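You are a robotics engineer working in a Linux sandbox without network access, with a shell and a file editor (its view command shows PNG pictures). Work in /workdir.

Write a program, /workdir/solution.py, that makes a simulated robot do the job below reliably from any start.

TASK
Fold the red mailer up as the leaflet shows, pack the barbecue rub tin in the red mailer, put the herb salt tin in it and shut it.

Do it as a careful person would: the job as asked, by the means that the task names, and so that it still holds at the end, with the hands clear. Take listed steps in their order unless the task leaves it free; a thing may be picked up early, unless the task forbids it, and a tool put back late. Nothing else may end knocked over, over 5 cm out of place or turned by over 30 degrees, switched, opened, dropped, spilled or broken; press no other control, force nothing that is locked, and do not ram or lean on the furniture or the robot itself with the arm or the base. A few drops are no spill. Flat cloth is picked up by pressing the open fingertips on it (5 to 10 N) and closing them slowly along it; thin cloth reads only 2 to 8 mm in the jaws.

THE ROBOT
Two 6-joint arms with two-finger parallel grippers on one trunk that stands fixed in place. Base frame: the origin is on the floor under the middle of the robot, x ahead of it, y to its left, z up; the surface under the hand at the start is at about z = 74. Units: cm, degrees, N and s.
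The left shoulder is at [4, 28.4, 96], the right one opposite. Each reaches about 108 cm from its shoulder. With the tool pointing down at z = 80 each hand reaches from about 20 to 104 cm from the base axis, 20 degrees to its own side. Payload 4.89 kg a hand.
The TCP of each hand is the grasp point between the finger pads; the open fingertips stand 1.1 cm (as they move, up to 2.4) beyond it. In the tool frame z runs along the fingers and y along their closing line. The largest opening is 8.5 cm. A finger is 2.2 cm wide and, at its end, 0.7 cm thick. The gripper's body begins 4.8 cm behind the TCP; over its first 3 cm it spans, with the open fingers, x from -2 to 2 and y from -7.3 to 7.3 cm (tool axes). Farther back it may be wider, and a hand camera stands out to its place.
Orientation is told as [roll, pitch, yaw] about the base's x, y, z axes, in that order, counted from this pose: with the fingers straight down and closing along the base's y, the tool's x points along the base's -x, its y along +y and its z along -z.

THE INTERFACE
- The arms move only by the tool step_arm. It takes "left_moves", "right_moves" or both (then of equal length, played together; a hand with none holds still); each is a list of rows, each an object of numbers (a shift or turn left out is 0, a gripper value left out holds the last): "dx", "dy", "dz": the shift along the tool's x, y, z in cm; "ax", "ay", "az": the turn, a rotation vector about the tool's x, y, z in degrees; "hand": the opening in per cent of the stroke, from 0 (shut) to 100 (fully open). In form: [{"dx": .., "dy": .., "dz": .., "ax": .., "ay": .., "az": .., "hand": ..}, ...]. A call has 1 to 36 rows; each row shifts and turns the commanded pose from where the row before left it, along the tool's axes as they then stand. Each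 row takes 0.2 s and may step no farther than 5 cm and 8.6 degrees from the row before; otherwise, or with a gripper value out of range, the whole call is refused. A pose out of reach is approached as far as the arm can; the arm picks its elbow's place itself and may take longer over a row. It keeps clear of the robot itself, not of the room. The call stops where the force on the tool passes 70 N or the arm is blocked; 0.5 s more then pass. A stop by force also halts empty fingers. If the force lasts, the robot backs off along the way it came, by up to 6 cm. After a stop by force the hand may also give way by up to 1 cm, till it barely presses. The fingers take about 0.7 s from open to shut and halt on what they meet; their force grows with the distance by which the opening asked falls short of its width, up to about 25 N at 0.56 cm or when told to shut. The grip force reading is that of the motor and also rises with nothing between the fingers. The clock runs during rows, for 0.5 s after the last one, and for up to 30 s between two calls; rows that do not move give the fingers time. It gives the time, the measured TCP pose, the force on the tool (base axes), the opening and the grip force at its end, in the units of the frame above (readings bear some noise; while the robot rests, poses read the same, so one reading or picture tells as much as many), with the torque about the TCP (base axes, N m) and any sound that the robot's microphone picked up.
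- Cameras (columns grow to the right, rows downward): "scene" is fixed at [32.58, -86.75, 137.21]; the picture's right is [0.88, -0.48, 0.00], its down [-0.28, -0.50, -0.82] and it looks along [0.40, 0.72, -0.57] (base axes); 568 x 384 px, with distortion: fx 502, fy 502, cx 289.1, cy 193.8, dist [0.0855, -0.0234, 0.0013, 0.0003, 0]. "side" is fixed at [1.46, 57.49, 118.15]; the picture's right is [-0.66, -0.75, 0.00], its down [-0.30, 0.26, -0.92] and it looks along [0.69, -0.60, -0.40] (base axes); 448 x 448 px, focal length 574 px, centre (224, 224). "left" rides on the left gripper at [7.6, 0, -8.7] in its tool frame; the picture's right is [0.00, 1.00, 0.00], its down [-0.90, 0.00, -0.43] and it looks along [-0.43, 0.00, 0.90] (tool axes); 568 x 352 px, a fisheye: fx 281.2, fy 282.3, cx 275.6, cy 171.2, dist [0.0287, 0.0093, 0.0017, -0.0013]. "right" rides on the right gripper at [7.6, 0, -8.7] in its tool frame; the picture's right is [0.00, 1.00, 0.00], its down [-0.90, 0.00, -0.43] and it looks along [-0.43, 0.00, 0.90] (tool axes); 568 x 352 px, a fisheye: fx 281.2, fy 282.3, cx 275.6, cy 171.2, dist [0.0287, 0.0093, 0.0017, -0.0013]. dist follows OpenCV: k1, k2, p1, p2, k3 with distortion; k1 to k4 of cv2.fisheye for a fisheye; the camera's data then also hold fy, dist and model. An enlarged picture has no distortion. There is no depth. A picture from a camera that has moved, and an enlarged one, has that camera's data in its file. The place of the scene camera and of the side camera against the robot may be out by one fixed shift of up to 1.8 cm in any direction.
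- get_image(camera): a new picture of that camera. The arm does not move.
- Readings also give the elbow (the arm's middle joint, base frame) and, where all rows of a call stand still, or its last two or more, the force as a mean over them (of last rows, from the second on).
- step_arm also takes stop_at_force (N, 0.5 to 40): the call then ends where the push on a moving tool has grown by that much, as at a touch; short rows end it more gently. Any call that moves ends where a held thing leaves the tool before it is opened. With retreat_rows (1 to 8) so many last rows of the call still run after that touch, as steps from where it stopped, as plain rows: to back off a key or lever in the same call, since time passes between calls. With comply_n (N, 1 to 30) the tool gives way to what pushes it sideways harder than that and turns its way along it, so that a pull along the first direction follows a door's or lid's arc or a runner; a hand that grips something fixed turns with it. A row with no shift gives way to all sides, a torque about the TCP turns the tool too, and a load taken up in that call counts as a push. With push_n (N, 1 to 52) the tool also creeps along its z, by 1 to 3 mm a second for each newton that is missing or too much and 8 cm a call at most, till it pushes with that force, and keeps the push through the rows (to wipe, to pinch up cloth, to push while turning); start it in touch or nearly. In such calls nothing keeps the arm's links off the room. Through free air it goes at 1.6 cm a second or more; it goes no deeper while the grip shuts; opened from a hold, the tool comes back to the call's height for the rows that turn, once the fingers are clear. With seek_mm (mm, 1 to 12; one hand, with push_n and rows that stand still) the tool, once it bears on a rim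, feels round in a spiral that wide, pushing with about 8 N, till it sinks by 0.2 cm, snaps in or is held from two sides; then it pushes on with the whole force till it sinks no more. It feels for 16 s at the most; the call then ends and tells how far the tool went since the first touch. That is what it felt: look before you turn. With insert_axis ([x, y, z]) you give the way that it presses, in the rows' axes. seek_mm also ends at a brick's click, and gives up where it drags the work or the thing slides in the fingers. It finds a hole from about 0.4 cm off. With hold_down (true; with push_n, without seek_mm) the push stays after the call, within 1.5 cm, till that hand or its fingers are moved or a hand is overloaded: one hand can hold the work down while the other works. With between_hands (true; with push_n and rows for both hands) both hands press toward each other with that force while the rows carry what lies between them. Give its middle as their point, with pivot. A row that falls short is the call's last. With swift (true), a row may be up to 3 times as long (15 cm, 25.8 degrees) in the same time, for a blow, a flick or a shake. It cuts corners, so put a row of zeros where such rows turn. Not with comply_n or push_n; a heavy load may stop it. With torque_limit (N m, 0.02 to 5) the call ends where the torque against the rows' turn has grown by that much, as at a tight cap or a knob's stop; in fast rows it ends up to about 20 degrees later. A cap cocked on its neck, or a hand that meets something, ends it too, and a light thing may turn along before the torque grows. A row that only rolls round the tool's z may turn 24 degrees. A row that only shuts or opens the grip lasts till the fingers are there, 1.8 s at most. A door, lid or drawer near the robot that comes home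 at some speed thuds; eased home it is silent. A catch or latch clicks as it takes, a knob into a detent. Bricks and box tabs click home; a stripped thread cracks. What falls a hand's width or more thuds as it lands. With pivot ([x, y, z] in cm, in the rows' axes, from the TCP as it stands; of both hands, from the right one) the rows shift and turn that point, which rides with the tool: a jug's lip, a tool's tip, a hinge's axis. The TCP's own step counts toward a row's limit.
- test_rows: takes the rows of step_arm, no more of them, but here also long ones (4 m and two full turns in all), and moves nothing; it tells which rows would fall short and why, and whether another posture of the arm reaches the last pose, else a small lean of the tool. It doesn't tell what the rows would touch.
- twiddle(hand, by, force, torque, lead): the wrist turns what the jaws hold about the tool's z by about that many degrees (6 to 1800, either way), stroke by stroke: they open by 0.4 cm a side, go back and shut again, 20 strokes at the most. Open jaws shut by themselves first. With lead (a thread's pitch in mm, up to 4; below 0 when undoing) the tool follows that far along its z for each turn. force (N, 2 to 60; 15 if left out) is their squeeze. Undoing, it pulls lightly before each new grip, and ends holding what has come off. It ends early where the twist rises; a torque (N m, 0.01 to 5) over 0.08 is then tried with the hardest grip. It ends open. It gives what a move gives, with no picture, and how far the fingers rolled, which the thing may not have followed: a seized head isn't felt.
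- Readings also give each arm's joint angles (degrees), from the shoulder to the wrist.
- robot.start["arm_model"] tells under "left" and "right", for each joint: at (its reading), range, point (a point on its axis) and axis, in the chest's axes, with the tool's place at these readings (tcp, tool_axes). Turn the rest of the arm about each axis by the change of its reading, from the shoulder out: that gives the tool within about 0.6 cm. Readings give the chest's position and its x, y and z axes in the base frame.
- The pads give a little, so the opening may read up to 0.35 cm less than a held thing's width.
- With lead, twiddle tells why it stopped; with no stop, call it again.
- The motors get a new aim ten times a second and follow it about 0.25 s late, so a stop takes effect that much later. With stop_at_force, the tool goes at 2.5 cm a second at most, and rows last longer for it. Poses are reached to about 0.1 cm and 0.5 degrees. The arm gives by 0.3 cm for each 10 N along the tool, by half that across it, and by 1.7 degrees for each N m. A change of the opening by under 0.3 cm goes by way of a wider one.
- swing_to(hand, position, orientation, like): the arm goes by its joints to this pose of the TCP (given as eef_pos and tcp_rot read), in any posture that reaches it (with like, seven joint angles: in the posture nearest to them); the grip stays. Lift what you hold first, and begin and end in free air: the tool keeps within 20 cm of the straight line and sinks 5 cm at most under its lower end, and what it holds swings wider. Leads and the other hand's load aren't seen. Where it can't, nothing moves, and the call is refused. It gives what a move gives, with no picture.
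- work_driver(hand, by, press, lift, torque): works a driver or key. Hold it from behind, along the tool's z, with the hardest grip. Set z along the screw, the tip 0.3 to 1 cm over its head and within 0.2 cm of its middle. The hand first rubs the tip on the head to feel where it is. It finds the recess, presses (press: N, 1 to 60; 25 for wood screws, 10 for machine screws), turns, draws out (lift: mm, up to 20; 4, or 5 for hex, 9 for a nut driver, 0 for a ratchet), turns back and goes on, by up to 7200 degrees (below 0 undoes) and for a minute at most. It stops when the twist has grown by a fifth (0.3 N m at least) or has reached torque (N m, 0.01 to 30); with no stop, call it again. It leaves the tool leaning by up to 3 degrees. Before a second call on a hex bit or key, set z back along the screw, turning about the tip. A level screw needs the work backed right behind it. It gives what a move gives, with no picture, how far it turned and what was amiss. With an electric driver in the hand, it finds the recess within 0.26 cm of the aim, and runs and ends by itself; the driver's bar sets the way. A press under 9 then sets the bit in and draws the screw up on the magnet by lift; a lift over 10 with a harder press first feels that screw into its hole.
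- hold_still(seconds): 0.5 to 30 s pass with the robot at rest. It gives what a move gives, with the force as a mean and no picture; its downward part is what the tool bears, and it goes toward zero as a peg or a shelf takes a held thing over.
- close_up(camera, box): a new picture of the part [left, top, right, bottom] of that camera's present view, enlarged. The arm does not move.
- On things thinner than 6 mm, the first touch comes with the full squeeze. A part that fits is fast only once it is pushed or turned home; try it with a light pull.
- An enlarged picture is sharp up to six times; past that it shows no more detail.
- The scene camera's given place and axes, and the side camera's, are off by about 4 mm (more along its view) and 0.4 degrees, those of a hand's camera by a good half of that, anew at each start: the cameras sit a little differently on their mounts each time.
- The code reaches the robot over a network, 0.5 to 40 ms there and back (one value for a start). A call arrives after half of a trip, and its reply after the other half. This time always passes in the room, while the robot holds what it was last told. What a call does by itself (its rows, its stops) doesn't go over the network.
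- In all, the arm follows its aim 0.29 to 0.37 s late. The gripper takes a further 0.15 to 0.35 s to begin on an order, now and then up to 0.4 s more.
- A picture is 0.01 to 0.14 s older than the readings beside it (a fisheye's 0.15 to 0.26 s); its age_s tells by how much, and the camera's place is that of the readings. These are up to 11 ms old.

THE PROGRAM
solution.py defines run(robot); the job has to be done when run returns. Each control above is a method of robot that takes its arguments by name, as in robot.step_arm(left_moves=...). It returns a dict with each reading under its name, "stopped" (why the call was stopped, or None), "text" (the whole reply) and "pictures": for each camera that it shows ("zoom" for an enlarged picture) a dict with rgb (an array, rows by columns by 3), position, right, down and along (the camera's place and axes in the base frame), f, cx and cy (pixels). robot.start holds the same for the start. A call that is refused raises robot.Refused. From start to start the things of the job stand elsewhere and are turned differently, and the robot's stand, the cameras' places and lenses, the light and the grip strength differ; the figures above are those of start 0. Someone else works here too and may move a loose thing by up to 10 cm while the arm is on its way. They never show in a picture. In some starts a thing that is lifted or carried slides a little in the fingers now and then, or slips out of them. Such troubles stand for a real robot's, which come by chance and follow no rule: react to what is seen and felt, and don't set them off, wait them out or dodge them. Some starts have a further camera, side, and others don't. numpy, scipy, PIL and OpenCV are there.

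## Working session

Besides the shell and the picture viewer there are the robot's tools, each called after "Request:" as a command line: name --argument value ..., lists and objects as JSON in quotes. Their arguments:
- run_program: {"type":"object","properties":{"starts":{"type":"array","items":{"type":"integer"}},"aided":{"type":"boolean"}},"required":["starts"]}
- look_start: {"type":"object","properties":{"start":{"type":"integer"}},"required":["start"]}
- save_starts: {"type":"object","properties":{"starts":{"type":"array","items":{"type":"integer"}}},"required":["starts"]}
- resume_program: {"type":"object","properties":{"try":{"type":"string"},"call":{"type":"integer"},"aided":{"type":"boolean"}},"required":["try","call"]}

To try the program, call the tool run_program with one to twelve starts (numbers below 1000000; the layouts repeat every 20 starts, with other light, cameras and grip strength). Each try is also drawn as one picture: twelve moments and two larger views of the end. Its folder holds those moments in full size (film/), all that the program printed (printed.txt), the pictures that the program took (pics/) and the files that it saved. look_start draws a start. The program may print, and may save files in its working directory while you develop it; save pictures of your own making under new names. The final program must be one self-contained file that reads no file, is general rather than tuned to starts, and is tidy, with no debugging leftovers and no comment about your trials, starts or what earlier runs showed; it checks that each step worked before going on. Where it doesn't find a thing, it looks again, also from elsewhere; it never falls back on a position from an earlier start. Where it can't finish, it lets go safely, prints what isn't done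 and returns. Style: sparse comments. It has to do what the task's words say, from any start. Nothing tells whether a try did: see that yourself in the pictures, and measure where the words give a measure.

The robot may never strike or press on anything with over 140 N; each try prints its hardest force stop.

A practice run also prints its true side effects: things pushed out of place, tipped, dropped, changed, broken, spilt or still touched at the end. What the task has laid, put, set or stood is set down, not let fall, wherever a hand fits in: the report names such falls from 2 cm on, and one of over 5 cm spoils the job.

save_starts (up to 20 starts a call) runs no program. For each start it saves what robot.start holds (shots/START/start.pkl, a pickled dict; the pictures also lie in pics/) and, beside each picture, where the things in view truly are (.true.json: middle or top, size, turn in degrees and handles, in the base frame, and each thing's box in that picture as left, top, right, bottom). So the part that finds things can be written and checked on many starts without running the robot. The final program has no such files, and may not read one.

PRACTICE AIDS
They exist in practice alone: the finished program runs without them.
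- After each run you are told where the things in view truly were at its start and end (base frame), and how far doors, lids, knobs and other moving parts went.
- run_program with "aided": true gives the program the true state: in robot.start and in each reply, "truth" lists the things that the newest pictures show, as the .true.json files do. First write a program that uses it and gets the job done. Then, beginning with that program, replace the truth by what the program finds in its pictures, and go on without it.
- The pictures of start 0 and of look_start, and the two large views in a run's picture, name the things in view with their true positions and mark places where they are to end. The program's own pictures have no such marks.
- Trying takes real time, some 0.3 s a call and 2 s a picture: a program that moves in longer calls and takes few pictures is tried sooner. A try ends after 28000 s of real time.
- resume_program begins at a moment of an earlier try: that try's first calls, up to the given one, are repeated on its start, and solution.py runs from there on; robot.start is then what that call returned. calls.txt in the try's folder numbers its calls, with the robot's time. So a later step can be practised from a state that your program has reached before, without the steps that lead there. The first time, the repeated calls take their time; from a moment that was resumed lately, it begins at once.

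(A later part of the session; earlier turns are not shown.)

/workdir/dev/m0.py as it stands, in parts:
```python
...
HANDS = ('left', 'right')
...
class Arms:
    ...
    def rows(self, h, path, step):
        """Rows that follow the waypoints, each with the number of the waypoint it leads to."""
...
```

```bash
cd /workdir && cat dev/m0.py && cat dev/dbg.py
```

```text
import re

import cv2
import numpy as np
from scipy.spatial.transform import Rotation

X, Y, Z = np.eye(3)
TABLE = 74.0
HANDS = ('left', 'right')
SIDE = {'left': 1, 'right': -1}
OTHER = {'left': 'right', 'right': 'left'}
STROKE = 8.5
TIP = np.array([0, 0, 2.4])
CORNER = np.array([-1.1, 0, 2.4])


class Failed(Exception):
    pass


def vec(*a):
    return np.array(a, float)


def unit(v):
    return v / np.linalg.norm(v)


def sin(a):
    return np.sin(np.radians(a))


def cos(a):
    return np.cos(np.radians(a))


def wrap(a):
    return (a + 180) % 360 - 180


def rot(axis, deg):
    return Rotation.from_rotvec(unit(axis) * np.radians(deg)).as_matrix()


def tool(camera, toward=X, lean=0):
    """Fingers down with the camera on the given side, then the hand leant over toward a direction."""
    return rot(np.cross(Z, toward), lean) @ np.column_stack([camera, np.cross(camera, Z), -Z])


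def at(point, R, gap=0, ref=TIP):
    """Waypoint that puts the tool's point ref on a point, with the fingers gap cm apart."""
    return point - R @ ref, R, gap


def finger(gap, side):
    """The inner edge of one fingertip in the tool frame."""
    return vec(0, side * gap / 2, np.sqrt(5.715 ** 2 - (gap / 2 - .5) ** 2) - 3.29)


def touching(point, normal, R):
    """Waypoint that sets the shut fingertips on a card whose middle plane runs through the point."""
    return at(point + normal * (.14 + 1.1 * abs(R[:, 0] @ normal) + .7 * abs(R[:, 1] @ normal)), R)


class Place:
    def __init__(self, xy, yaw):
        self.c = vec(xy[0], xy[1], TABLE)
        self.yaw = yaw
        self.R = rot(Z, yaw)
        self.u, self.v = self.R[:, 0], self.R[:, 1]

    def __call__(self, u, v, z=0):
        return self.c + self.R @ vec(u, v, z)

    def local(self, p):
        return (p - self.c) @ self.R


class Arms:
    def __init__(self, robot):
        self.robot = robot
        self.now = robot.start
        self.aim = {h: self.pose(h) for h in HANDS}

    def pose(self, h):
        R = Rotation.from_euler('xyz', self.now[h + '_tcp_rot'], degrees=True).as_matrix()
        return vec(*self.now[h + '_eef_pos']), R @ np.diag([-1., 1, -1])

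    def point(self, h, ref=TIP):
        p, R = self.pose(h)
        return p + R @ ref

    def force(self, h):
        return vec(*self.now[h + '_wrist_force'])

    def gap(self, h):
        return self.now[h + '_grip_width']

    def rows(self, h, path, step):
        """Rows that follow the waypoints, each with the number of the waypoint it leads to."""
        rows = []
        p0, R0 = self.aim[h]
        for k, (p, R, gap) in enumerate(path):
            turn = Rotation.from_matrix(R0.T @ R).as_rotvec()
            n = int(max(1, np.ceil(np.linalg.norm(p - p0) / step), np.ceil(np.degrees(np.linalg.norm(turn)) / 8)))
            for _ in range(n):
                values = np.r_[R0.T @ (p - p0) / n, np.degrees(turn) / n]
                row = dict(zip(('dx', 'dy', 'dz', 'ax', 'ay', 'az'), values.tolist()))
                if gap is not None:
                    row['hand'] = float(np.clip(100 * gap / STROKE, 0, 100))
                rows.append((k, row))
                R0 = R0 @ Rotation.from_rotvec(turn / n).as_matrix()
            p0, R0 = p, R
        return rows

    def go(self, paths, step=4., rest=0, carrying=False, **options):
        rows = {h: self.rows(h, path, step) for h, path in paths.items()}
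        n = max(map(len, rows.values())) + rest
        for h, path in paths.items():
            rows[h] += [(len(path) - 1, {})] * (n - len(rows[h]))
        for i in range(0, n, 36):
            self.now = self.robot.step_arm(**{h + '_moves': [row for _, row in rows[h][i:i + 36]] for h in rows}, **options)
            stop = self.now['stopped']
            if stop:
                break
        for h, path in paths.items():
            self.settle(h, *path[-1][:2], bool(stop) or 'push_n' in options)
        if stop and 'left the tool' in stop and not carrying:
            row = re.search(r'row (\d+)', stop)
            i = min(n - 1, i + (int(row.group(1)) - 1 if row else 0))
            return self.go({h: path[rows[h][i][0]:] for h, path in paths.items()}, step, rest, True, **options)
        return not stop

    def settle(self, h, goal, R_goal, yielded):
        """Estimates the commanded pose that the next rows will start from."""
        p, R = self.pose(h)
        F = self.force(h)
        if np.linalg.norm(F) > 2.5:
            p = p - .015 * (F + R[:, 2] * (F @ R[:, 2]))
        if yielded or np.linalg.norm(goal - p) > .5:
            self.aim[h] = p, R
        else:
            trust = min(.9, .25 + np.linalg.norm(goal - self.aim[h][0]) / 15)
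            error = Rotation.from_matrix(R_goal.T @ R).as_rotvec()
            self.aim[h] = goal + trust * (p - goal), R_goal @ Rotation.from_rotvec(.3 * error).as_matrix()

    def push(self, h, direction, newtons, rows=4, **options):
        axis = (self.pose(h)[1].T @ direction).tolist()
        self.go({h: [self.here(h)]}, rest=rows - 1, push_n=newtons, insert_axis=axis, **options)

    def wait(self, seconds):
        self.now = self.robot.hold_still(seconds=seconds)

    def here(self, h, shift=0, gap=None):
        p, R = self.aim[h]
        return p + shift, R, gap

    def via(self, h, goal, height):
        """Path up to a height above the table, across, and down to the goal."""
        p, R = self.aim[h]
        top = lambda q: vec(q[0], q[1], max(q[2], TABLE + height))
        path = [(top(p), R, None)]
        heading = [np.degrees(np.arctan2(*self.camera_side(r)[1::-1])) for r in (R, goal[1])]
        a, b = (wrap(t - 180) for t in heading)
        if abs(a - b) > 120:
            mid = (a + b) / 2 + 180
            path.append((top((p + goal[0]) / 2), tool(vec(cos(mid), sin(mid), 0)), None))
        return path + [(top(goal[0]), goal[1], goal[2]), goal]

    @staticmethod
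    def camera_side(R):
        z = R[:, 2]
        return R[:, 0] - (z - Z) * R[2, 0] / (z[2] - 1)


import pickle
from PIL import Image
np.set_printoptions(precision=2, suppress=True, linewidth=150)
EDGES = {(63.5,-1.7):46,(69.5,-5.7):46,(51.5,11.4):32,(55.0,-6.8):36,(72.6,-1.7):52,(71.4,11.7):45,(76.0,-17.8):52,(61.4,7.2):46,(61.3,6.5):46,(60.4,-10.9):46,(58.4,-8.5):42,(65.9,5.4):44,(64.1,4.4):46,(62.6,-5.7):40,(58.7,15.0):40,(57.6,13.2):39.5,(61.2,-2.6):36,(55.4,-6.6):34,(62.6,5.1):35,(76.3,-1.4):52}
LOG = open('log.txt', 'w')
def say(*a):
    print(*a, file=LOG, flush=True)
class Spy:
    def __init__(s, robot):
        s.r = robot; s.T = {}; s.start = robot.start; s.Refused = robot.Refused; s.n = 0; s.hard = False; s.last = robot.start; s.note(robot.start)
    def note(s, r):
        for t in r.get('truth') or []: s.T[t['name'].replace('red mailer ', '')] = t
        if 'left_eef_pos' in r: s.last = r
        if r.get('stopped') and 'as was asked' not in r['stopped']: say('  !', s.n, r['stopped'][:110]); s.hard = s.hard or 'limit' in r['stopped']
        for w in ('click', 'thud', 'short'):
            i = r.get('text', '').find(w)
            if i >= 0: say('  *', s.n, r['text'][max(0, i-60):i+60].replace('\n', ' '))
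        return r
    def __getattr__(s, k):
        def f(**kw):
            s.n += 1
            return s.note(getattr(s.r, k)(**kw))
        return f
    def ang(s):
        return ' '.join(f"{''.join(w[0] for w in k.split())}{'g' if 'wing' in k else ''}={t['now']:.0f}" for k, t in sorted(s.T.items()) if 'now' in t and abs(t['now']) > 1.4)
    def box(s):
        m = s.T['red mailer']; return Place(m['centre'], m['yaw'])
    def log(s, tag, *a):
        m = s.T.get('red mailer', {}); L = s.last
        say(f"{s.n} {L['t']:.0f}s {tag}", *a, *m.get('centre', []), m.get('yaw'), s.ang(), *[h[0] + str(np.round(L[h + '_wrist_force']).astype(int)) for h in HANDS])
    def shot(s, cam, name, box=None):
        if cam == 'side' and 'side' not in s.start['pictures'] and s.start['t'] == 0: cam = 'scene'
        r = s.close_up(camera=cam, box=box) if box else s.get_image(camera=cam)
        p = dict(r['pictures']['zoom' if box else cam]); p['truth'] = dict(s.T); p['read'] = {k: v for k, v in s.last.items() if k.startswith(HANDS)}
        pickle.dump(p, open(name + '.pkl', 'wb')); Image.fromarray(np.asarray(p['rgb'])).save(name + '.png')
```

```bash
cd /workdir && cat dev/j.py && cat dev/run.py && cat dev/cam.py && cat dev/lg.sh dev/mk.sh dev/mont.py
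```

```text
class Job:
    def __init__(self, robot):
        self.robot = robot
        self.arms = Arms(robot)
        self.log = robot.log
        self.box = robot.box()
        self.edge = EDGES.get(tuple(robot.T['red mailer']['centre'][:2]), 40)

    def locate(self):
        self.box = self.robot.box()
        return self.box

    def drag(self, goal):
        arms = self.arms
        for _ in range(6):
            box = self.locate()
            turn, shift = wrap(goal.yaw - box.yaw), goal.c - box.c
            if abs(turn) < 7 and abs(shift[0]) < 2 and abs(shift[1]) < 3.5:
                return
            turn, shift = np.clip(1.45 * turn, -80, 80), 1.4 * shift
            shift *= min(1, 16 / np.linalg.norm(shift))
            start = box(0, 8 * (box.v @ rot(Z, -turn / 2) @ Y) ** 2)
            travel = box.c + shift + rot(Z, turn) @ (start - box.c) - start

            def press(h, t, z):
                out = SIDE[h] * rot(Z, (t - .5) * turn) @ Y
                return at(start + t * travel + 11.5 * out + z * Z, tool(SIDE[h] * np.cross(Z, out), out, 8))
            arms.go({h: arms.via(h, press(h, 0, 1.3), 6) for h in HANDS})
            arms.go({h: [press(h, 0, -.05)] for h in HANDS}, step=.5)
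            n = int(max(abs(turn) / 5, np.linalg.norm(travel) / 1.5)) + 2
            arms.go({h: [press(h, t, -.05) for t in np.linspace(0, 1, n + 1)[1:]] for h in HANDS})
            self.log('drag', goal.c, goal.yaw)
            arms.go({h: [arms.here(h, 3 * Z)] for h in HANDS})

    def hold(self, h, point, R, others=None, height=10, newtons=25):
        arms = self.arms
        arms.go({h: arms.via(h, at(point + 1.8 * Z, R), height), **(others or {})})
        arms.go({h: [at(point + .3 * Z, R)]}, step=.5, stop_at_force=5)
        arms.push(h, -Z, newtons, hold_down=True)

    def let_go(self, h, length=12):
        self.arms.go({h: [self.arms.here(h, -length * self.arms.aim[h][1][:, 2])]})

    def pry(self, h, edge, out, radius, angle):
        """Raises a flat panel by the friction of the fingers' side on its edge."""
        arms = self.arms
        R = tool(out)
        arms.go({h: [at(edge + .45 * out + .5 * Z, R, 0, CORNER)]})
        arms.go({h: [at(edge + .35 * out + .02 * Z, R, 0, CORNER)]}, step=.3)
        arms.push(h, -out, 11)
        d, z = (arms.point(h, CORNER) - edge) @ out, arms.point(h, CORNER)[2] - TABLE
        p = arms.aim[h][0]
        arms.go({h: [(p + radius * (sin(a) * Z - (1 - cos(a)) * out), R, 0) for a in np.linspace(0, angle, 8)[1:]]}, stop_at_force=30)
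        self.log(' arc %.2f %.2f' % (d, z))
        raised = arms.force(h) @ unit(out + .5 * Z) > 4
        arms.go({h: [arms.here(h, (radius * (1 - cos(angle)) + 1.2) * out)]})
        return raised

    def on_wall(self, hinge, out, angle, lean, r=4.4):
        return touching(hinge + r * (cos(angle) * out + sin(angle) * Z), sin(angle) * out - cos(angle) * Z, tool(out, out, lean))

    def front_wall(self):
        arms, box = self.arms, self.locate()
        h = 'right' if box.v[1] > 0 else 'left'
        out = -box.v
        self.hold(OTHER[h], box(3, 2.5), tool(-out, -out, 30), {h: arms.via(h, at(box(3, -13, 2), tool(out), 0, CORNER), 6)}, 6)
        for _ in range(5):
            box = self.locate()
            if self.pry(h, box(3, -11.95), out, 6.3, 50):
                break
        hinge = self.locate()(3, -5.66, .14)
        R = tool(out, out, 40)
        scoop = [at(hinge + d * out + z * Z, R, 0, CORNER) for d, z in ((7.3, 3), (7, 1.3), (5, 1.3))]
        arms.go({h: scoop + [self.on_wall(hinge, out, a, np.clip(150 - a, 20, 40)) for a in np.linspace(30, 156, 16)]})
        arms.wait(8)
        self.log('dwell')
        arms.go({h: [self.on_wall(hinge, out, a, 20) for a in (120, 100, 80, 60)]})
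        self.log('front')

    def back_wall(self):
        arms, box = self.arms, self.locate()
        h = 'left' if box.v[1] > 0 else 'right'
        g = OTHER[h]
        out = box.v
        far = np.sign(box.u[0])
        arms.go({h: arms.via(h, at(box(far, 29.7, 2), tool(out), 0, CORNER), 6)})
        self.hold(g, box(far, 14), tool(-out, -out, 30), height=11)
        for _ in range(5):
            box = self.locate()
            if self.pry(h, box(far, 28.55), out, 5.6, 50):
                break
        box = self.locate()
        self.hold(g, box(far, -2), tool(-out, -out, 18), height=5, newtons=15)
        near = -far * box.u
        low = np.sign(tool(near)[:, 1] @ out)

        def grip(lid, tuck, r, gap, ref=TIP):
            point = box(-4 * far, 5.66, .14) + 17.2 * (cos(lid) * out + sin(lid) * Z) + r * (cos(tuck) * out + sin(tuck) * Z)
            return at(point, tool(near, out, 90 - tuck), gap, ref)
        R = tool(near, out, 50)
        under = [at(box(-4 * far, v, z), R, 3.5, finger(3.5, low)) for v, z in ((30, 3), (29.2, .75), (26.8, .75), (25.6, 1.6))]
        arms.go({h: under + [grip(0, 40, 2.6, 3.5)]})
        self.log('under')
        arms.go({h: [grip(0, 40, 2.6, 0)]}, rest=3)
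        self.log('pinch', arms.gap(h))
        for a, b in ((0, 50), (50, 105)):
            arms.go({h: [grip(t, 40 + .45 * t, 2.6, 0) for t in np.linspace(a, b, 8)[1:]]})
            self.log('taut')
        arms.wait(3)
        arms.go({h: [grip(t, 40 + .45 * t, 2.6, 0) for t in np.linspace(105, 58, 6)[1:]]})
        arms.go({h: [grip(58, 66, 2.6, 3)]}, rest=2)
        arms.go({h: [grip(58, 66, 8, 3), at(box(far, 27, 18), tool(near, out, 30)), at(box(far, 27, 8), tool(out, out, 44))]})
        self.log('free')
        hinge = self.locate()(far, 5.66, .14)
        R = tool(out, out, 44)
        arms.go({h: [at(box(far, 22, 2.2), R), at(box(far, 11, 2.2), R), self.on_wall(hinge, out, 50, 44)]}, step=2.5)
        self.log('slide')
        arms.go({h: [self.on_wall(hinge, out, a, np.clip(160 - a, 32, 44)) for a in np.linspace(50, 153, 13)[1:]]})
        self.log('over')
        arms.wait(8)
        self.log('dwell')
        arms.go({h: [self.on_wall(hinge, out, a, 44) for a in (120, 100, 80, 60)] + [at(box(far, 24, 4), R), at(box(far * -8, 28, 14), tool(near, out, 30))]})
        self.let_go(g)
        self.log('back')

    def turn_box(self, goal):
        arms, box = self.arms, self.locate()
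        h = 'right' if box.v[1] > 0 else 'left'
        far = np.sign(box.u[0])
        grip = lambda place, z, gap: at(place(0, -5.9, z), tool(-far * place.u), gap)
        arms.go({h: arms.via(h, grip(box, 3.2, 4), 11)})
        arms.go({h: [grip(box, 3.2, 0)]}, rest=3)
        self.log('pinch', arms.gap(h))
        turn = wrap(goal.yaw - box.yaw)
        arms.go({h: [grip(Place(box.c + t * (goal.c - box.c), box.yaw + t * turn), 3.2, 0) for t in np.linspace(0, 1, 16)[1:]]})
        arms.go({h: [grip(goal, 3.2, 3)]}, rest=2)
        arms.go({h: [grip(goal, 10, 3)]})
        self.log('turned', goal.c)

    def ear(self, h, s, end):
        arms, box = self.arms, self.locate()
        out, wall = s * box.u, end * box.v
        tilt = rot(np.cross(Z, wall), 2)

        def grip(a, gap, shift=0):
            along = cos(a) * out - sin(a) * wall
            point = box(10 * s, 5.66 * end, .14) + tilt @ (4 * along + 3 * Z)
            return at(point + shift, tilt @ tool(end * along, along, 22), gap)
        axis = grip(0, 0)[1][:, 2]
        arms.go({h: arms.via(h, grip(0, 4, .7 * wall - 5 * axis), 10) + [grip(0, 4, .7 * wall), grip(0, 3.4)]})
        arms.go({h: [grip(0, 0)]}, rest=3)
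        self.log(' ear0', arms.gap(h))
        for a, b in ((0, 80), (80, 130), (130, 152)):
            arms.go({h: [grip(t, 0) for t in np.linspace(a, b, int((b - a) / 7.5) + 2)[1:]]})
            self.log(' ear1')
        arms.wait(7)
        arms.go({h: [grip(t, 0) for t in np.linspace(152, 92, 9)[1:]]})
        arms.go({h: [grip(92, 2)]}, rest=2)
        self.let_go(h, 6)
        self.log('ear')

    def ears(self, h):
        arms, box = self.arms, self.locate()
        s = -SIDE[h]
        g, out = OTHER[h], s * box.u
        self.hold(g, box(-14 * s, 0), tool(-out, -out, 25), {h: arms.via(h, at(box(17 * s, 5, 10), tool(out, out, 22)), 11)}, 11, 15)
        self.ear(h, s, 1)
        self.ear(h, s, -1)

    def clamp(self, g, gap, tilt=0, back=0):
        box = self.box
        own = -SIDE[g] * box.u
        T, pivot = rot(np.cross(Z, own), tilt), box.c + 10.33 * own
        R = tool(own, own, 25)
        return at(pivot + T @ (box(0, -5.8, 3) + 3.5 * own - pivot) - back * R[:, 2], T @ R, gap)

    def grab(self, g, others=None):
        arms = self.arms
        arms.go({g: arms.via(g, self.clamp(g, 4, 0, 5), 11) + [self.clamp(g, 4)], **(others or {})})
        arms.go({g: [self.clamp(g, 0)]}, rest=3)
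        self.log('clamp', arms.gap(g))

    def release(self, g):
        self.arms.go({g: [self.arms.here(g, gap=3)]}, rest=2)
        self.let_go(g, 10)

    def by_ear(self, g, gap, tilt=0, back=0, upright=0):
        box = self.box
        own = -SIDE[g] * box.u
        T, pivot = rot(np.cross(Z, own), tilt), box.c + 10.33 * own
        U, hinge = rot(box.u, upright), box(0, 5.66, .14)
        R = tool(-box.v, -box.v, 8)
        point = hinge + U @ (box(0, 3.3, 3.2) + 10 * own - hinge)
        return at(pivot + T @ (point - pivot) - back * R[:, 2], T @ U @ R, gap)

    def side_wall(self, h, first):
        arms, box = self.arms, self.locate()
        s, g = -SIDE[h], OTHER[h]
        out = s * box.u
        low = np.sign(tool(-box.v)[:, 1] @ out)
        P = lambda u, z, lean, gap: at(box(u * s, 2.7, z), tool(-box.v, out, lean), gap, finger(gap, low))
        if first:
            arms.go({g: arms.via(g, self.by_ear(g, 3, 0, 5), 11) + [self.by_ear(g, 3)], h: arms.via(h, P(26, .75, 45, 0), 11)})
            arms.go({g: [self.by_ear(g, 0)]}, rest=3)
            self.log('ear', arms.gap(g))
            held = lambda tilt: self.by_ear(g, 0, tilt, 0, 13)
            arms.go({g: [held(0)]})
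            self.log('upright')
        else:
            self.grab(g, {h: arms.via(h, P(26, .75, 45, 0), 11)})
            held = lambda tilt: self.clamp(g, 0, tilt)
        arms.go({g: [held(3), held(6)]})
        self.log('tilt')
        arms.go({h: [P(21.5, .75, 45, 0), P(21, 2.5, 45, 0)]}, step=2)
        arms.go({g: [held(3), held(0)]})
        self.log('under')
        arms.go({h: [P(u, z, 45, 0) for u, z in ((18.5, 6), (15, 8.3), (11, 9), (8.3, 8.8))]}, step=2)
        self.log('raise')
        arms.go({h: [P(12.5, 5.5, 50, 5.5)]}, rest=2)
        arms.go({h: [P(10.6, 4.3, a, 5.5) for a in (50, 41, 33, 25, 16, 8, 0)]}, step=1)
        self.log('s2')
        W = lambda u, v, z, lean, gap: at(box(u * s, v, z), tool(-box.v, -box.v, lean), gap)
        arms.go({h: [W(8.8, 2.7, 3.8, 0, 5.5), W(9, 2.7, 3.6, 0, 3.5)]}, rest=2)
        self.log('s3')
        arms.go({h: [W(9.1, 2.7, 2.8, 18, 3.5), W(9.2, 2.7, 1.9, 37, 3.5)]}, step=1)
        self.log('s4')
        for z in (1.9, 1.6, 2.2):
            arms.go({h: [W(10, 2.7, z, 37, 2.5), W(10, 2.7, z, 37, 0)]}, rest=4)
            self.log('pinch', arms.gap(h))
            clicked = 'click' in arms.now['text']
            arms.go({h: [W(10, 2.7, z, 37, .75)]}, rest=3)
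            self.log('loose', arms.gap(h))
            arms.go({h: [W(10, 2.7, .7, 37, .75)]}, step=.2, stop_at_force=30)
            self.log('press', arms.gap(h), arms.point(h)[2])
            clicked = clicked or 'click' in arms.now['text']
            if clicked: break
        arms.go({h: [arms.here(h, gap=3)]}, rest=2)
        arms.go({h: [W(10, 2, 11, 30, 3)]})
        self.log('rolled')
        self.release(g)
        if not clicked: raise Failed('no click')

    def aside(self, h):
        return at(self.box(-25 * SIDE[h], -2, 14), tool(-self.box.v), 8)

    def pack(self, h, name):
        arms, box = self.arms, self.locate()
        s = -SIDE[h]

        def over(z):
            t = self.robot.T[name]
            tin = Place(t['centre'], t['yaw'])
            return at(tin(0, 0, z), tool(tin.u * -np.sign(tin.u[0])), 8.3)
        arms.go({k: arms.via(k, self.aside(k), 14) for k in HANDS})
        arms.go({h: arms.via(h, over(9), 11)})
        self.robot.shot(h, 'tin' + h)
        arms.go({h: [over(3), over(.1)]})
        arms.go({h: [arms.here(h, gap=0)]}, rest=3)
        self.log('tin', arms.gap(h), self.robot.T[name]['centre'])
        if abs(arms.gap(h) - 5.3) > .4: raise Failed('no tin')
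        box = self.locate()
        R = tool(-box.v)
        P = lambda u, z, gap: at(box(u * s, .3, z), R, gap)
        arms.go({h: [arms.here(h, 2 * Z), P(max(28, abs(box.local(arms.point(h))[0])), 2.1, 0), P(22, 2.1, 0), P(20, 8.5, 0), P(2.4, 8.5, 0), P(2.4, 1.2, 0)]}, step=3, carrying=True, rest=2)
        self.log('over', arms.gap(h), arms.force(h))
        if abs(arms.gap(h) - 5.3) > .4: raise Failed('lost tin')
        arms.go({h: [P(2.4, .1, 0)]}, step=.3, stop_at_force=4, carrying=True)
        self.log('down', arms.point(h)[2])
        arms.go({h: [arms.here(h, gap=6.4)]}, rest=2)
        if h == 'left':
            arms.go({h: [P(2.4, 4, 6.4), P(0, 4, 0)]}, rest=2)
            arms.go({h: [P(-1.9, 4, 0), P(-1.9, .8, 0), P(-1, .8, 0)]})
            arms.go({h: [P(1.5, .8, 0)]}, step=.6)
            arms.go({h: [P(.5, .8, 0)]})
        arms.go({h: [arms.here(h, 12 * Z)]})
        self.log('packed', self.robot.T[name]['centre'], self.robot.T[name]['yaw'])
        if np.linalg.norm(self.locate().c - box.c) > 4: raise Failed('moved')

    def slope(self, e):
        return cos(e) * self.box.v + sin(e) * Z

    def on_lid(self, u, e, r, t=0, q=0):
        return self.box(u, 5.66, 6.42) + r * self.slope(e) + q * self.slope(e + t)

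    def lid_angle(self):
        return self.robot.T['lid']['now'] + self.robot.T['back wall']['now']

    def wing(self, h):
        arms, box = self.arms, self.locate()
        s, g = -SIDE[h], OTHER[h]
        out, e0 = s * box.u, self.lid_angle()

        def grip(a, gap, e, back=0):
            tilt = rot(np.cross(Z, box.v), 90 - e)
            along = cos(a) * out - sin(a) * box.v
            R = tilt @ tool(along, along, 22)
            return at(self.on_lid(9.19 * s, e, 6.7) + 3.6 * tilt @ along - back * R[:, 2], R, gap)
        self.grab(g, {h: arms.via(h, grip(0, 5, e0, 6), 22)})
        arms.go({h: [grip(0, 5, e0), grip(0, 0, e0)]}, rest=3)
        self.log('wing0', arms.gap(h))
        if arms.gap(h) < .1: raise Failed('no wing')
        e = lambda a: np.interp(a, (0, 60), (e0, 80))
        for a, b in ((0, 80), (80, 130), (130, 155)):
            arms.go({h: [grip(t, 0, e(t)) for t in np.linspace(a, b, int((b - a) / 7.5) + 2)[1:]]})
            self.log('wing1')
        self.robot.shot('side' if s < 0 else 'scene', 'w' + h)
        arms.wait(7)
        arms.go({h: [grip(t, 0, 80) for t in np.linspace(155, 94, 9)[1:]]})
        arms.go({h: [grip(94, 3, 80)]}, rest=2)
        self.let_go(h, 8)
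        self.release(g)
        self.log('wing')

    def tuck(self, h):
        arms, box = self.arms, self.locate()
        out, e0, t0 = -SIDE[h] * box.u, self.lid_angle(), self.robot.T['tuck flap']['now']
        g = OTHER[h]
        grip = lambda e, t, gap, q=3: at(self.on_lid(0, e, 10.97, t, q), tool(out, box.v, 90 - e - t), gap)
        arms.go({g: arms.via(g, at(box(-24 * SIDE[g], 0, 16), tool(-box.v), 0), 22), h: arms.via(h, grip(e0, t0, 6, 8), 28)})
        arms.go({h: [grip(e0, t0, 6), grip(e0, t0, 0)]}, rest=3)
        self.log('tuck0', arms.gap(h))
        if not .1 < arms.gap(h) < 1: raise Failed('no tuck')
        arms.go({h: [grip(e0 + k * (70 - e0), t0 + k * (108 - t0), 0) for k in np.linspace(0, 1, 16)[1:]]})
        self.log('tuck1')
        self.robot.shot('side', 'tuck')
        arms.wait(4)
        arms.go({h: [grip(70 + 45 * k, 108 - 48 * k, 0) for k in np.linspace(0, 1, 8)[1:]]})
        self.log('tuck2')
        arms.go({h: [grip(115 - 18 * k, 60, 0) for k in np.linspace(0, 1, 4)[1:]]})
        arms.go({h: [grip(97, 60, 3)]}, rest=2)
        arms.go({h: [grip(97, 60, 3, 9)]})
        self.log('tuck')

    def shut(self, h):
        arms, box = self.arms, self.locate()
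        g = OTHER[h]
        out, e0, t0 = -SIDE[h] * box.u, self.lid_angle(), self.robot.T['tuck flap']['now']

        def push(e, t, off=0):
            R = tool(out, box.v, 90 - np.clip(e + t - 110, 65, 130))
            normal = self.slope(e + t - 90)
            corner = TIP - .7 * np.sign(R[:, 1] @ box.v) * -Y
            return at(self.on_lid(0, e, 10.97, t, 2.7) + (.14 + off) * normal, R, 0, corner)
        arms.go({h: arms.via(h, push(e0, t0, 3), 26)})
        arms.go({h: [push(e0 + k * (136 - e0), t0 + k * (76 - t0)) for k in np.linspace(0, 1, 9)]})
        self.log('half')
        self.robot.shot('side', 'half')
        R = rot(box.u, -10) @ tool(-out, -out, 25)
        arms.go({g: arms.via(g, at(box(-2 * SIDE[g], 8.5, 3), R, 0), 16) + [at(box(-2 * SIDE[g], 6.65, 3), R, 0)]})
        self.log('stop')
        for path in (((138, 86), (140, 98), (141, 109)), ((145, 109), (150, 109)), ((155, 108), (160, 106))):
            arms.go({h: [push(*p) for p in path]}, step=.7)
            self.log('in')
        self.robot.shot('side', 'in')
        arms.go({h: [push(160, 106, 2.5)]}, step=1)
        self.log('free')
        R = tool(out, -box.v, 15)
        arms.go({h: [arms.here(h, 6 * Z), touching(self.on_lid(0, 150, 9), self.slope(60), R)]})
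        arms.go({h: [touching(self.on_lid(0, e, 9), self.slope(e - 90), R) for e in (160, 165, 170, 175, 181)]}, step=.7, stop_at_force=20)
        self.log('home')
        arms.wait(8)
        self.log('home')
        arms.go({k: [arms.here(k, 12 * Z + 2 * box.v * (k == g))] for k in HANDS})
        self.log('shut')
        arms.wait(5)
        self.log('shut')
        self.robot.shot('side', 'end')


def run(robot):
    spy = Spy(robot)
    spy.shot('scene', 'a'); spy.shot('side', 'a2')
    job = Job(spy)
    try:
        job.side_wall('left', True)
        job.side_wall('right', False)
        job.pack('left', 'barbecue rub tin')
        job.pack('right', 'herb salt tin')
        job.wing('left')
        job.wing('right')
        job.tuck('right')
        job.shut('right')
    except Failed as e:
        print(e)
import numpy as np, cv2, pickle
def project(p,P):
    q=np.asarray(P,float)-np.asarray(p['position'])
    x,y,z=q@np.asarray(p['right']),q@np.asarray(p['down']),q@np.asarray(p['along'])
    m=p.get('model'); fy=p.get('fy',p['f'])
    if m=='fisheye':
        r=np.hypot(x,y)+1e-9; t=np.arctan2(r,z); k=p['dist']; t2=t*t
        d=t*(1+t2*(k[0]+t2*(k[1]+t2*(k[2]+t2*k[3]))))/r; a,b=x*d,y*d
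    else:
        z=np.maximum(z,1e-3); a,b=x/z,y/z
        if m=='radial':
            k1,k2,p1,p2,k3=p['dist']; r2=np.minimum(a*a+b*b,2); g=1+r2*(k1+r2*(k2+r2*k3))
            a,b=a*g+2*p1*a*b+p2*(r2+2*a*a),b*g+p1*(r2+2*b*b)+2*p2*a*b
    return np.stack([p['f']*a+p['cx'],fy*b+p['cy']],-1)
def ortho(p,o,u,v,ur,vr,s):
    U,Vv=np.meshgrid(np.arange(ur[0],ur[1],1/s),np.arange(vr[1],vr[0],-1/s))
    P=np.asarray(o)+U[...,None]*u+Vv[...,None]*v
    m=project(p,P).astype(np.float32)
    return cv2.remap(np.asarray(p['rgb']),m[...,0],m[...,1],cv2.INTER_CUBIC)
def grid(im,ur,vr,s,step=2):
    im=im.copy(); o=im.copy()
    for a in range(int(np.ceil(ur[0])),int(ur[1])+1):
        if a%step==0:
            x=int(round((a-ur[0])*s)); cv2.line(o,(x,0),(x,im.shape[0]),(0,255,255),1); cv2.putText(im,str(a),(x+2,12),0,.4,(0,0,255)); cv2.putText(o,str(a),(x+2,12),0,.4,(0,0,255))
    for a in range(int(np.ceil(vr[0])),int(vr[1])+1):
        if a%step==0:
            y=int(round((vr[1]-a)*s)); cv2.line(o,(0,y),(im.shape[1],y),(0,255,255),1); cv2.putText(im,str(a),(2,y-2),0,.4,(0,0,255)); cv2.putText(o,str(a),(2,y-2),0,.4,(0,0,255))
    return cv2.addWeighted(im,.75,o,.25,0)
sed 's/ lbe=[-0-9]*//; s/ rbe=[-0-9]*//; s/ lfe=[-0-9]*//; s/ rfe=[-0-9]*//' $1/log.txt | cut -c1-190
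cd /workdir; cat dev/m0.py dev/dbg.py dev/j.py dev/run.py > solution.py; python3 -c "import solution"; date
import sys
from PIL import Image
d=sys.argv[1]; ims=[Image.open(f'{d}/{n}.png').convert('RGB') for n in sys.argv[2:]]
H=440; ims=[i.resize((int(i.width*H/i.height),H)) for i in ims]
rows=[];cur=[];w=0
for i in ims:
    if w+i.width>1500 and cur: rows.append(cur);cur=[];w=0
    cur.append(i);w+=i.width
rows.append(cur)
o=Image.new('RGB',(max(sum(i.width for i in r) for r in rows),H*len(rows)))
for k,r in enumerate(rows):
    x=0
    for i in r: o.paste(i,(x,k*H)); x+=i.width
o.save('/workdir/pics/m.png')
```

```bash
cd /workdir && python3 - <<'E'
import re
s=open('dev/m0.py').read()
s=s.replace("""        self.aim = {h: self.pose(h) for h in HANDS}

    def pose""","""        self.aim = {h: self.pose(h) for h in HANDS}
        self.clicks = 0

    def note(self, reply):
        self.now = reply
        self.clicks += sum(line.count('click') for line in reply['text'].splitlines() if 'heard' in line)

    def pose""")
s=s.replace("self.now = self.robot.step_arm(**{h + '_moves': [row for _, row in rows[h][i:i + 36]] for h in rows}, **options)","self.note(self.robot.step_arm(**{h + '_moves': [row for _, row in rows[h][i:i + 36]] for h in rows}, **options))")
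s=s.replace("self.now = self.robot.hold_still(seconds=seconds)","self.note(self.robot.hold_still(seconds=seconds))")
open('dev/m0.py','w').write(s)
s=open('dev/j.py').read()
s=s.replace("""        for z in (1.9, 1.6, 2.2):
""","""        arms.clicks = 0
        for z in (1.9, 1.6, 2.2):
""")
s=s.replace("""            clicked = 'click' in arms.now['text']
""","")
s=s.replace("""            clicked = clicked or 'click' in arms.now['text']
            if clicked: break
""","""            clicked = arms.clicks >= 2
            if clicked: break
""")
open('dev/j.py','w').write(s)
E
sh dev/mk.sh; grep -h -i "heard" runs/030*/log.txt | head; ls runs
```

```text
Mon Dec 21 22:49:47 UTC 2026
  * 16  0.0, 0.0004], [0.0, 1.0, 0.0], [-0.0004, 0.0, 1.0]] heard: click, click
  * 32  0.0, 0.0001], [0.0, 1.0, 0.0], [-0.0001, 0.0, 1.0]] heard: click, click
002_start12
003_start12
004_start16
005_start16
006_start16
007_start16
008_start16
009_start16
010_start16
011_start16
012_start16
013_start13
014_start13
015_start12
015_start5
015_start9
016_start5
017_start9
018_start16
019_start12
020_start12
021_start12
021_start18
022_start12
022_start18
022_start5
023_start5
024_start5
025_start5
026_start5
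027_start5
028_start12
028_start5
029_start5
030_start5
```

Request:
resume_program --try "028_start5" --call 113 --aided true

```text
start 5: the program ran to its end; ended at 488 s after 109 calls; force stops 0; side effects: none; picture: runs/031_start5/film.png
truly, at the start (base frame, cm): red mailer middle [71.4, 11.7, 74.1], turned 177.0 degrees; barbecue rub tin middle [66.3, 34.4, 74.9], turned -145.0 degrees; red mailer inside top [71.4, 11.3, 74.3], turned 177.0 degrees; herb salt tin middle [78.6, -31.4, 74.9], turned -69.0 degrees; red mailer tuck flap middle [70.0, -14.0, 74.1], turned to -0.0 degrees (shut 90.0, open 0.0); red mailer right front ear middle [59.4, 21.0, 74.1], turned to -0.0 degrees (shut 90.0, open 0.0); red mailer right lid wing middle [58.9, -5.1, 74.1], turned to 0.0 degrees (shut 90.0, open 0.0); red mailer lid middle [70.4, -5.7, 74.1], turned to -0.0 degrees (shut 90.0, open 0.0); red mailer front wall middle [71.9, 20.5, 74.1], turned to 0.0 degrees (shut 90.0, open 0.0); red mailer right outer wall middle [57.9, 12.5, 74.1], turned to -0.0 degrees (shut 90.0, open 0.0); red mailer right wall top middle [54.4, 12.6, 74.1], turned to 0.0 degrees (shut 90.0, open 0.0); red mailer right inner wall middle [51.0, 12.8, 74.1], turned to 0.0 degrees (shut 90.0, open 0.0); red mailer left lid wing middle [81.9, -6.4, 74.1], turned to 0.0 degrees (shut 90.0, open 0.0); red mailer back wall middle [70.9, 2.9, 74.1], turned to -0.0 degrees (shut 90.0, open 0.0); red mailer right back ear middle [58.4, 3.7, 74.1], turned to 0.0 degrees (shut 90.0, open 0.0); red mailer left front ear middle [84.4, 19.7, 74.1], turned to -0.0 degrees (shut 90.0, open 0.0)
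truly, at the end (base frame, cm): red mailer middle [57.6, -0.3, 74.1], turned -76.0 degrees; barbecue rub tin middle [56.3, 5.1, 75.2], turned -165.0 degrees; red mailer inside top [58.0, -0.2, 74.3], turned -76.0 degrees; herb salt tin middle [57.9, -2.9, 75.2], turned 15.0 degrees; red mailer tuck flap middle [58.8, 0.0, 91.7], turned to 75.1 degrees (shut 90.0, open 0.0); red mailer lid middle [62.2, 0.8, 85.9], turned to 6.6 degrees (shut 90.0, open 0.0); red mailer left lid wing middle [57.7, 9.3, 85.6], turned to 87.9 degrees (shut 90.0, open 0.0); red mailer right lid wing middle [62.3, -8.8, 85.6], turned to 87.4 degrees (shut 90.0, open 0.0); red mailer back wall middle [63.0, 1.0, 77.3], turned to 91.2 degrees (shut 90.0, open 0.0); red mailer left wall top middle [55.2, 9.4, 80.5], turned to 80.2 degrees (shut 90.0, open 0.0); red mailer front wall middle [52.1, -1.7, 77.3], turned to 89.9 degrees (shut 90.0, open 0.0); red mailer right wall top middle [60.0, -10.1, 80.5], turned to 87.5 degrees (shut 90.0, open 0.0); red mailer left inner wall middle [55.2, 9.0, 77.5], turned to 99.0 degrees (shut 90.0, open 0.0); red mailer left outer wall middle [55.1, 9.7, 77.3], turned to 89.6 degrees (shut 90.0, open 0.0); red mailer right inner wall middle [59.9, -9.7, 77.4], turned to 91.9 degrees (shut 90.0, open 0.0); red mailer right outer wall middle [60.1, -10.4, 77.3], turned to 89.6 degrees (shut 90.0, open 0.0)
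truly, parts that move: red mailer tuck flap turns from 90 (shut) to 0 (open) degrees: -0 at the start, -23.1 to 131.9 on the way, 75.1 at the end; red mailer right front ear turns from 90 (shut) to 0 (open) degrees: -0 at the start, -0 to 90.1 on the way, 89.5 at the end; red mailer right lid wing turns from 90 (shut) to 0 (open) degrees: 0 at the start, -0.5 to 147.7 on the way, 87.4 at the end; red mailer lid turns from 90 (shut) to 0 (open) degrees: -0 at the start, -27.3 to 48.9 on the way, 6.6 at the end; red mailer front wall turns from 90 (shut) to 0 (open) degrees: 0 at the start, 0 to 90 on the way, 89.9 at the end; red mailer right outer wall turns from 90 (shut) to 0 (open) degrees: -0 at the start, -0 to 90.4 on the way, 89.6 at the end; red mailer right wall top turns from 90 (shut) to 0 (open) degrees: 0 at the start, 0 to 99.3 on the way, 87.5 at the end; red mailer right inner wall turns from 90 (shut) to 0 (open) degrees: 0 at the start, 0 to 102.6 on the way, 91.9 at the end
```

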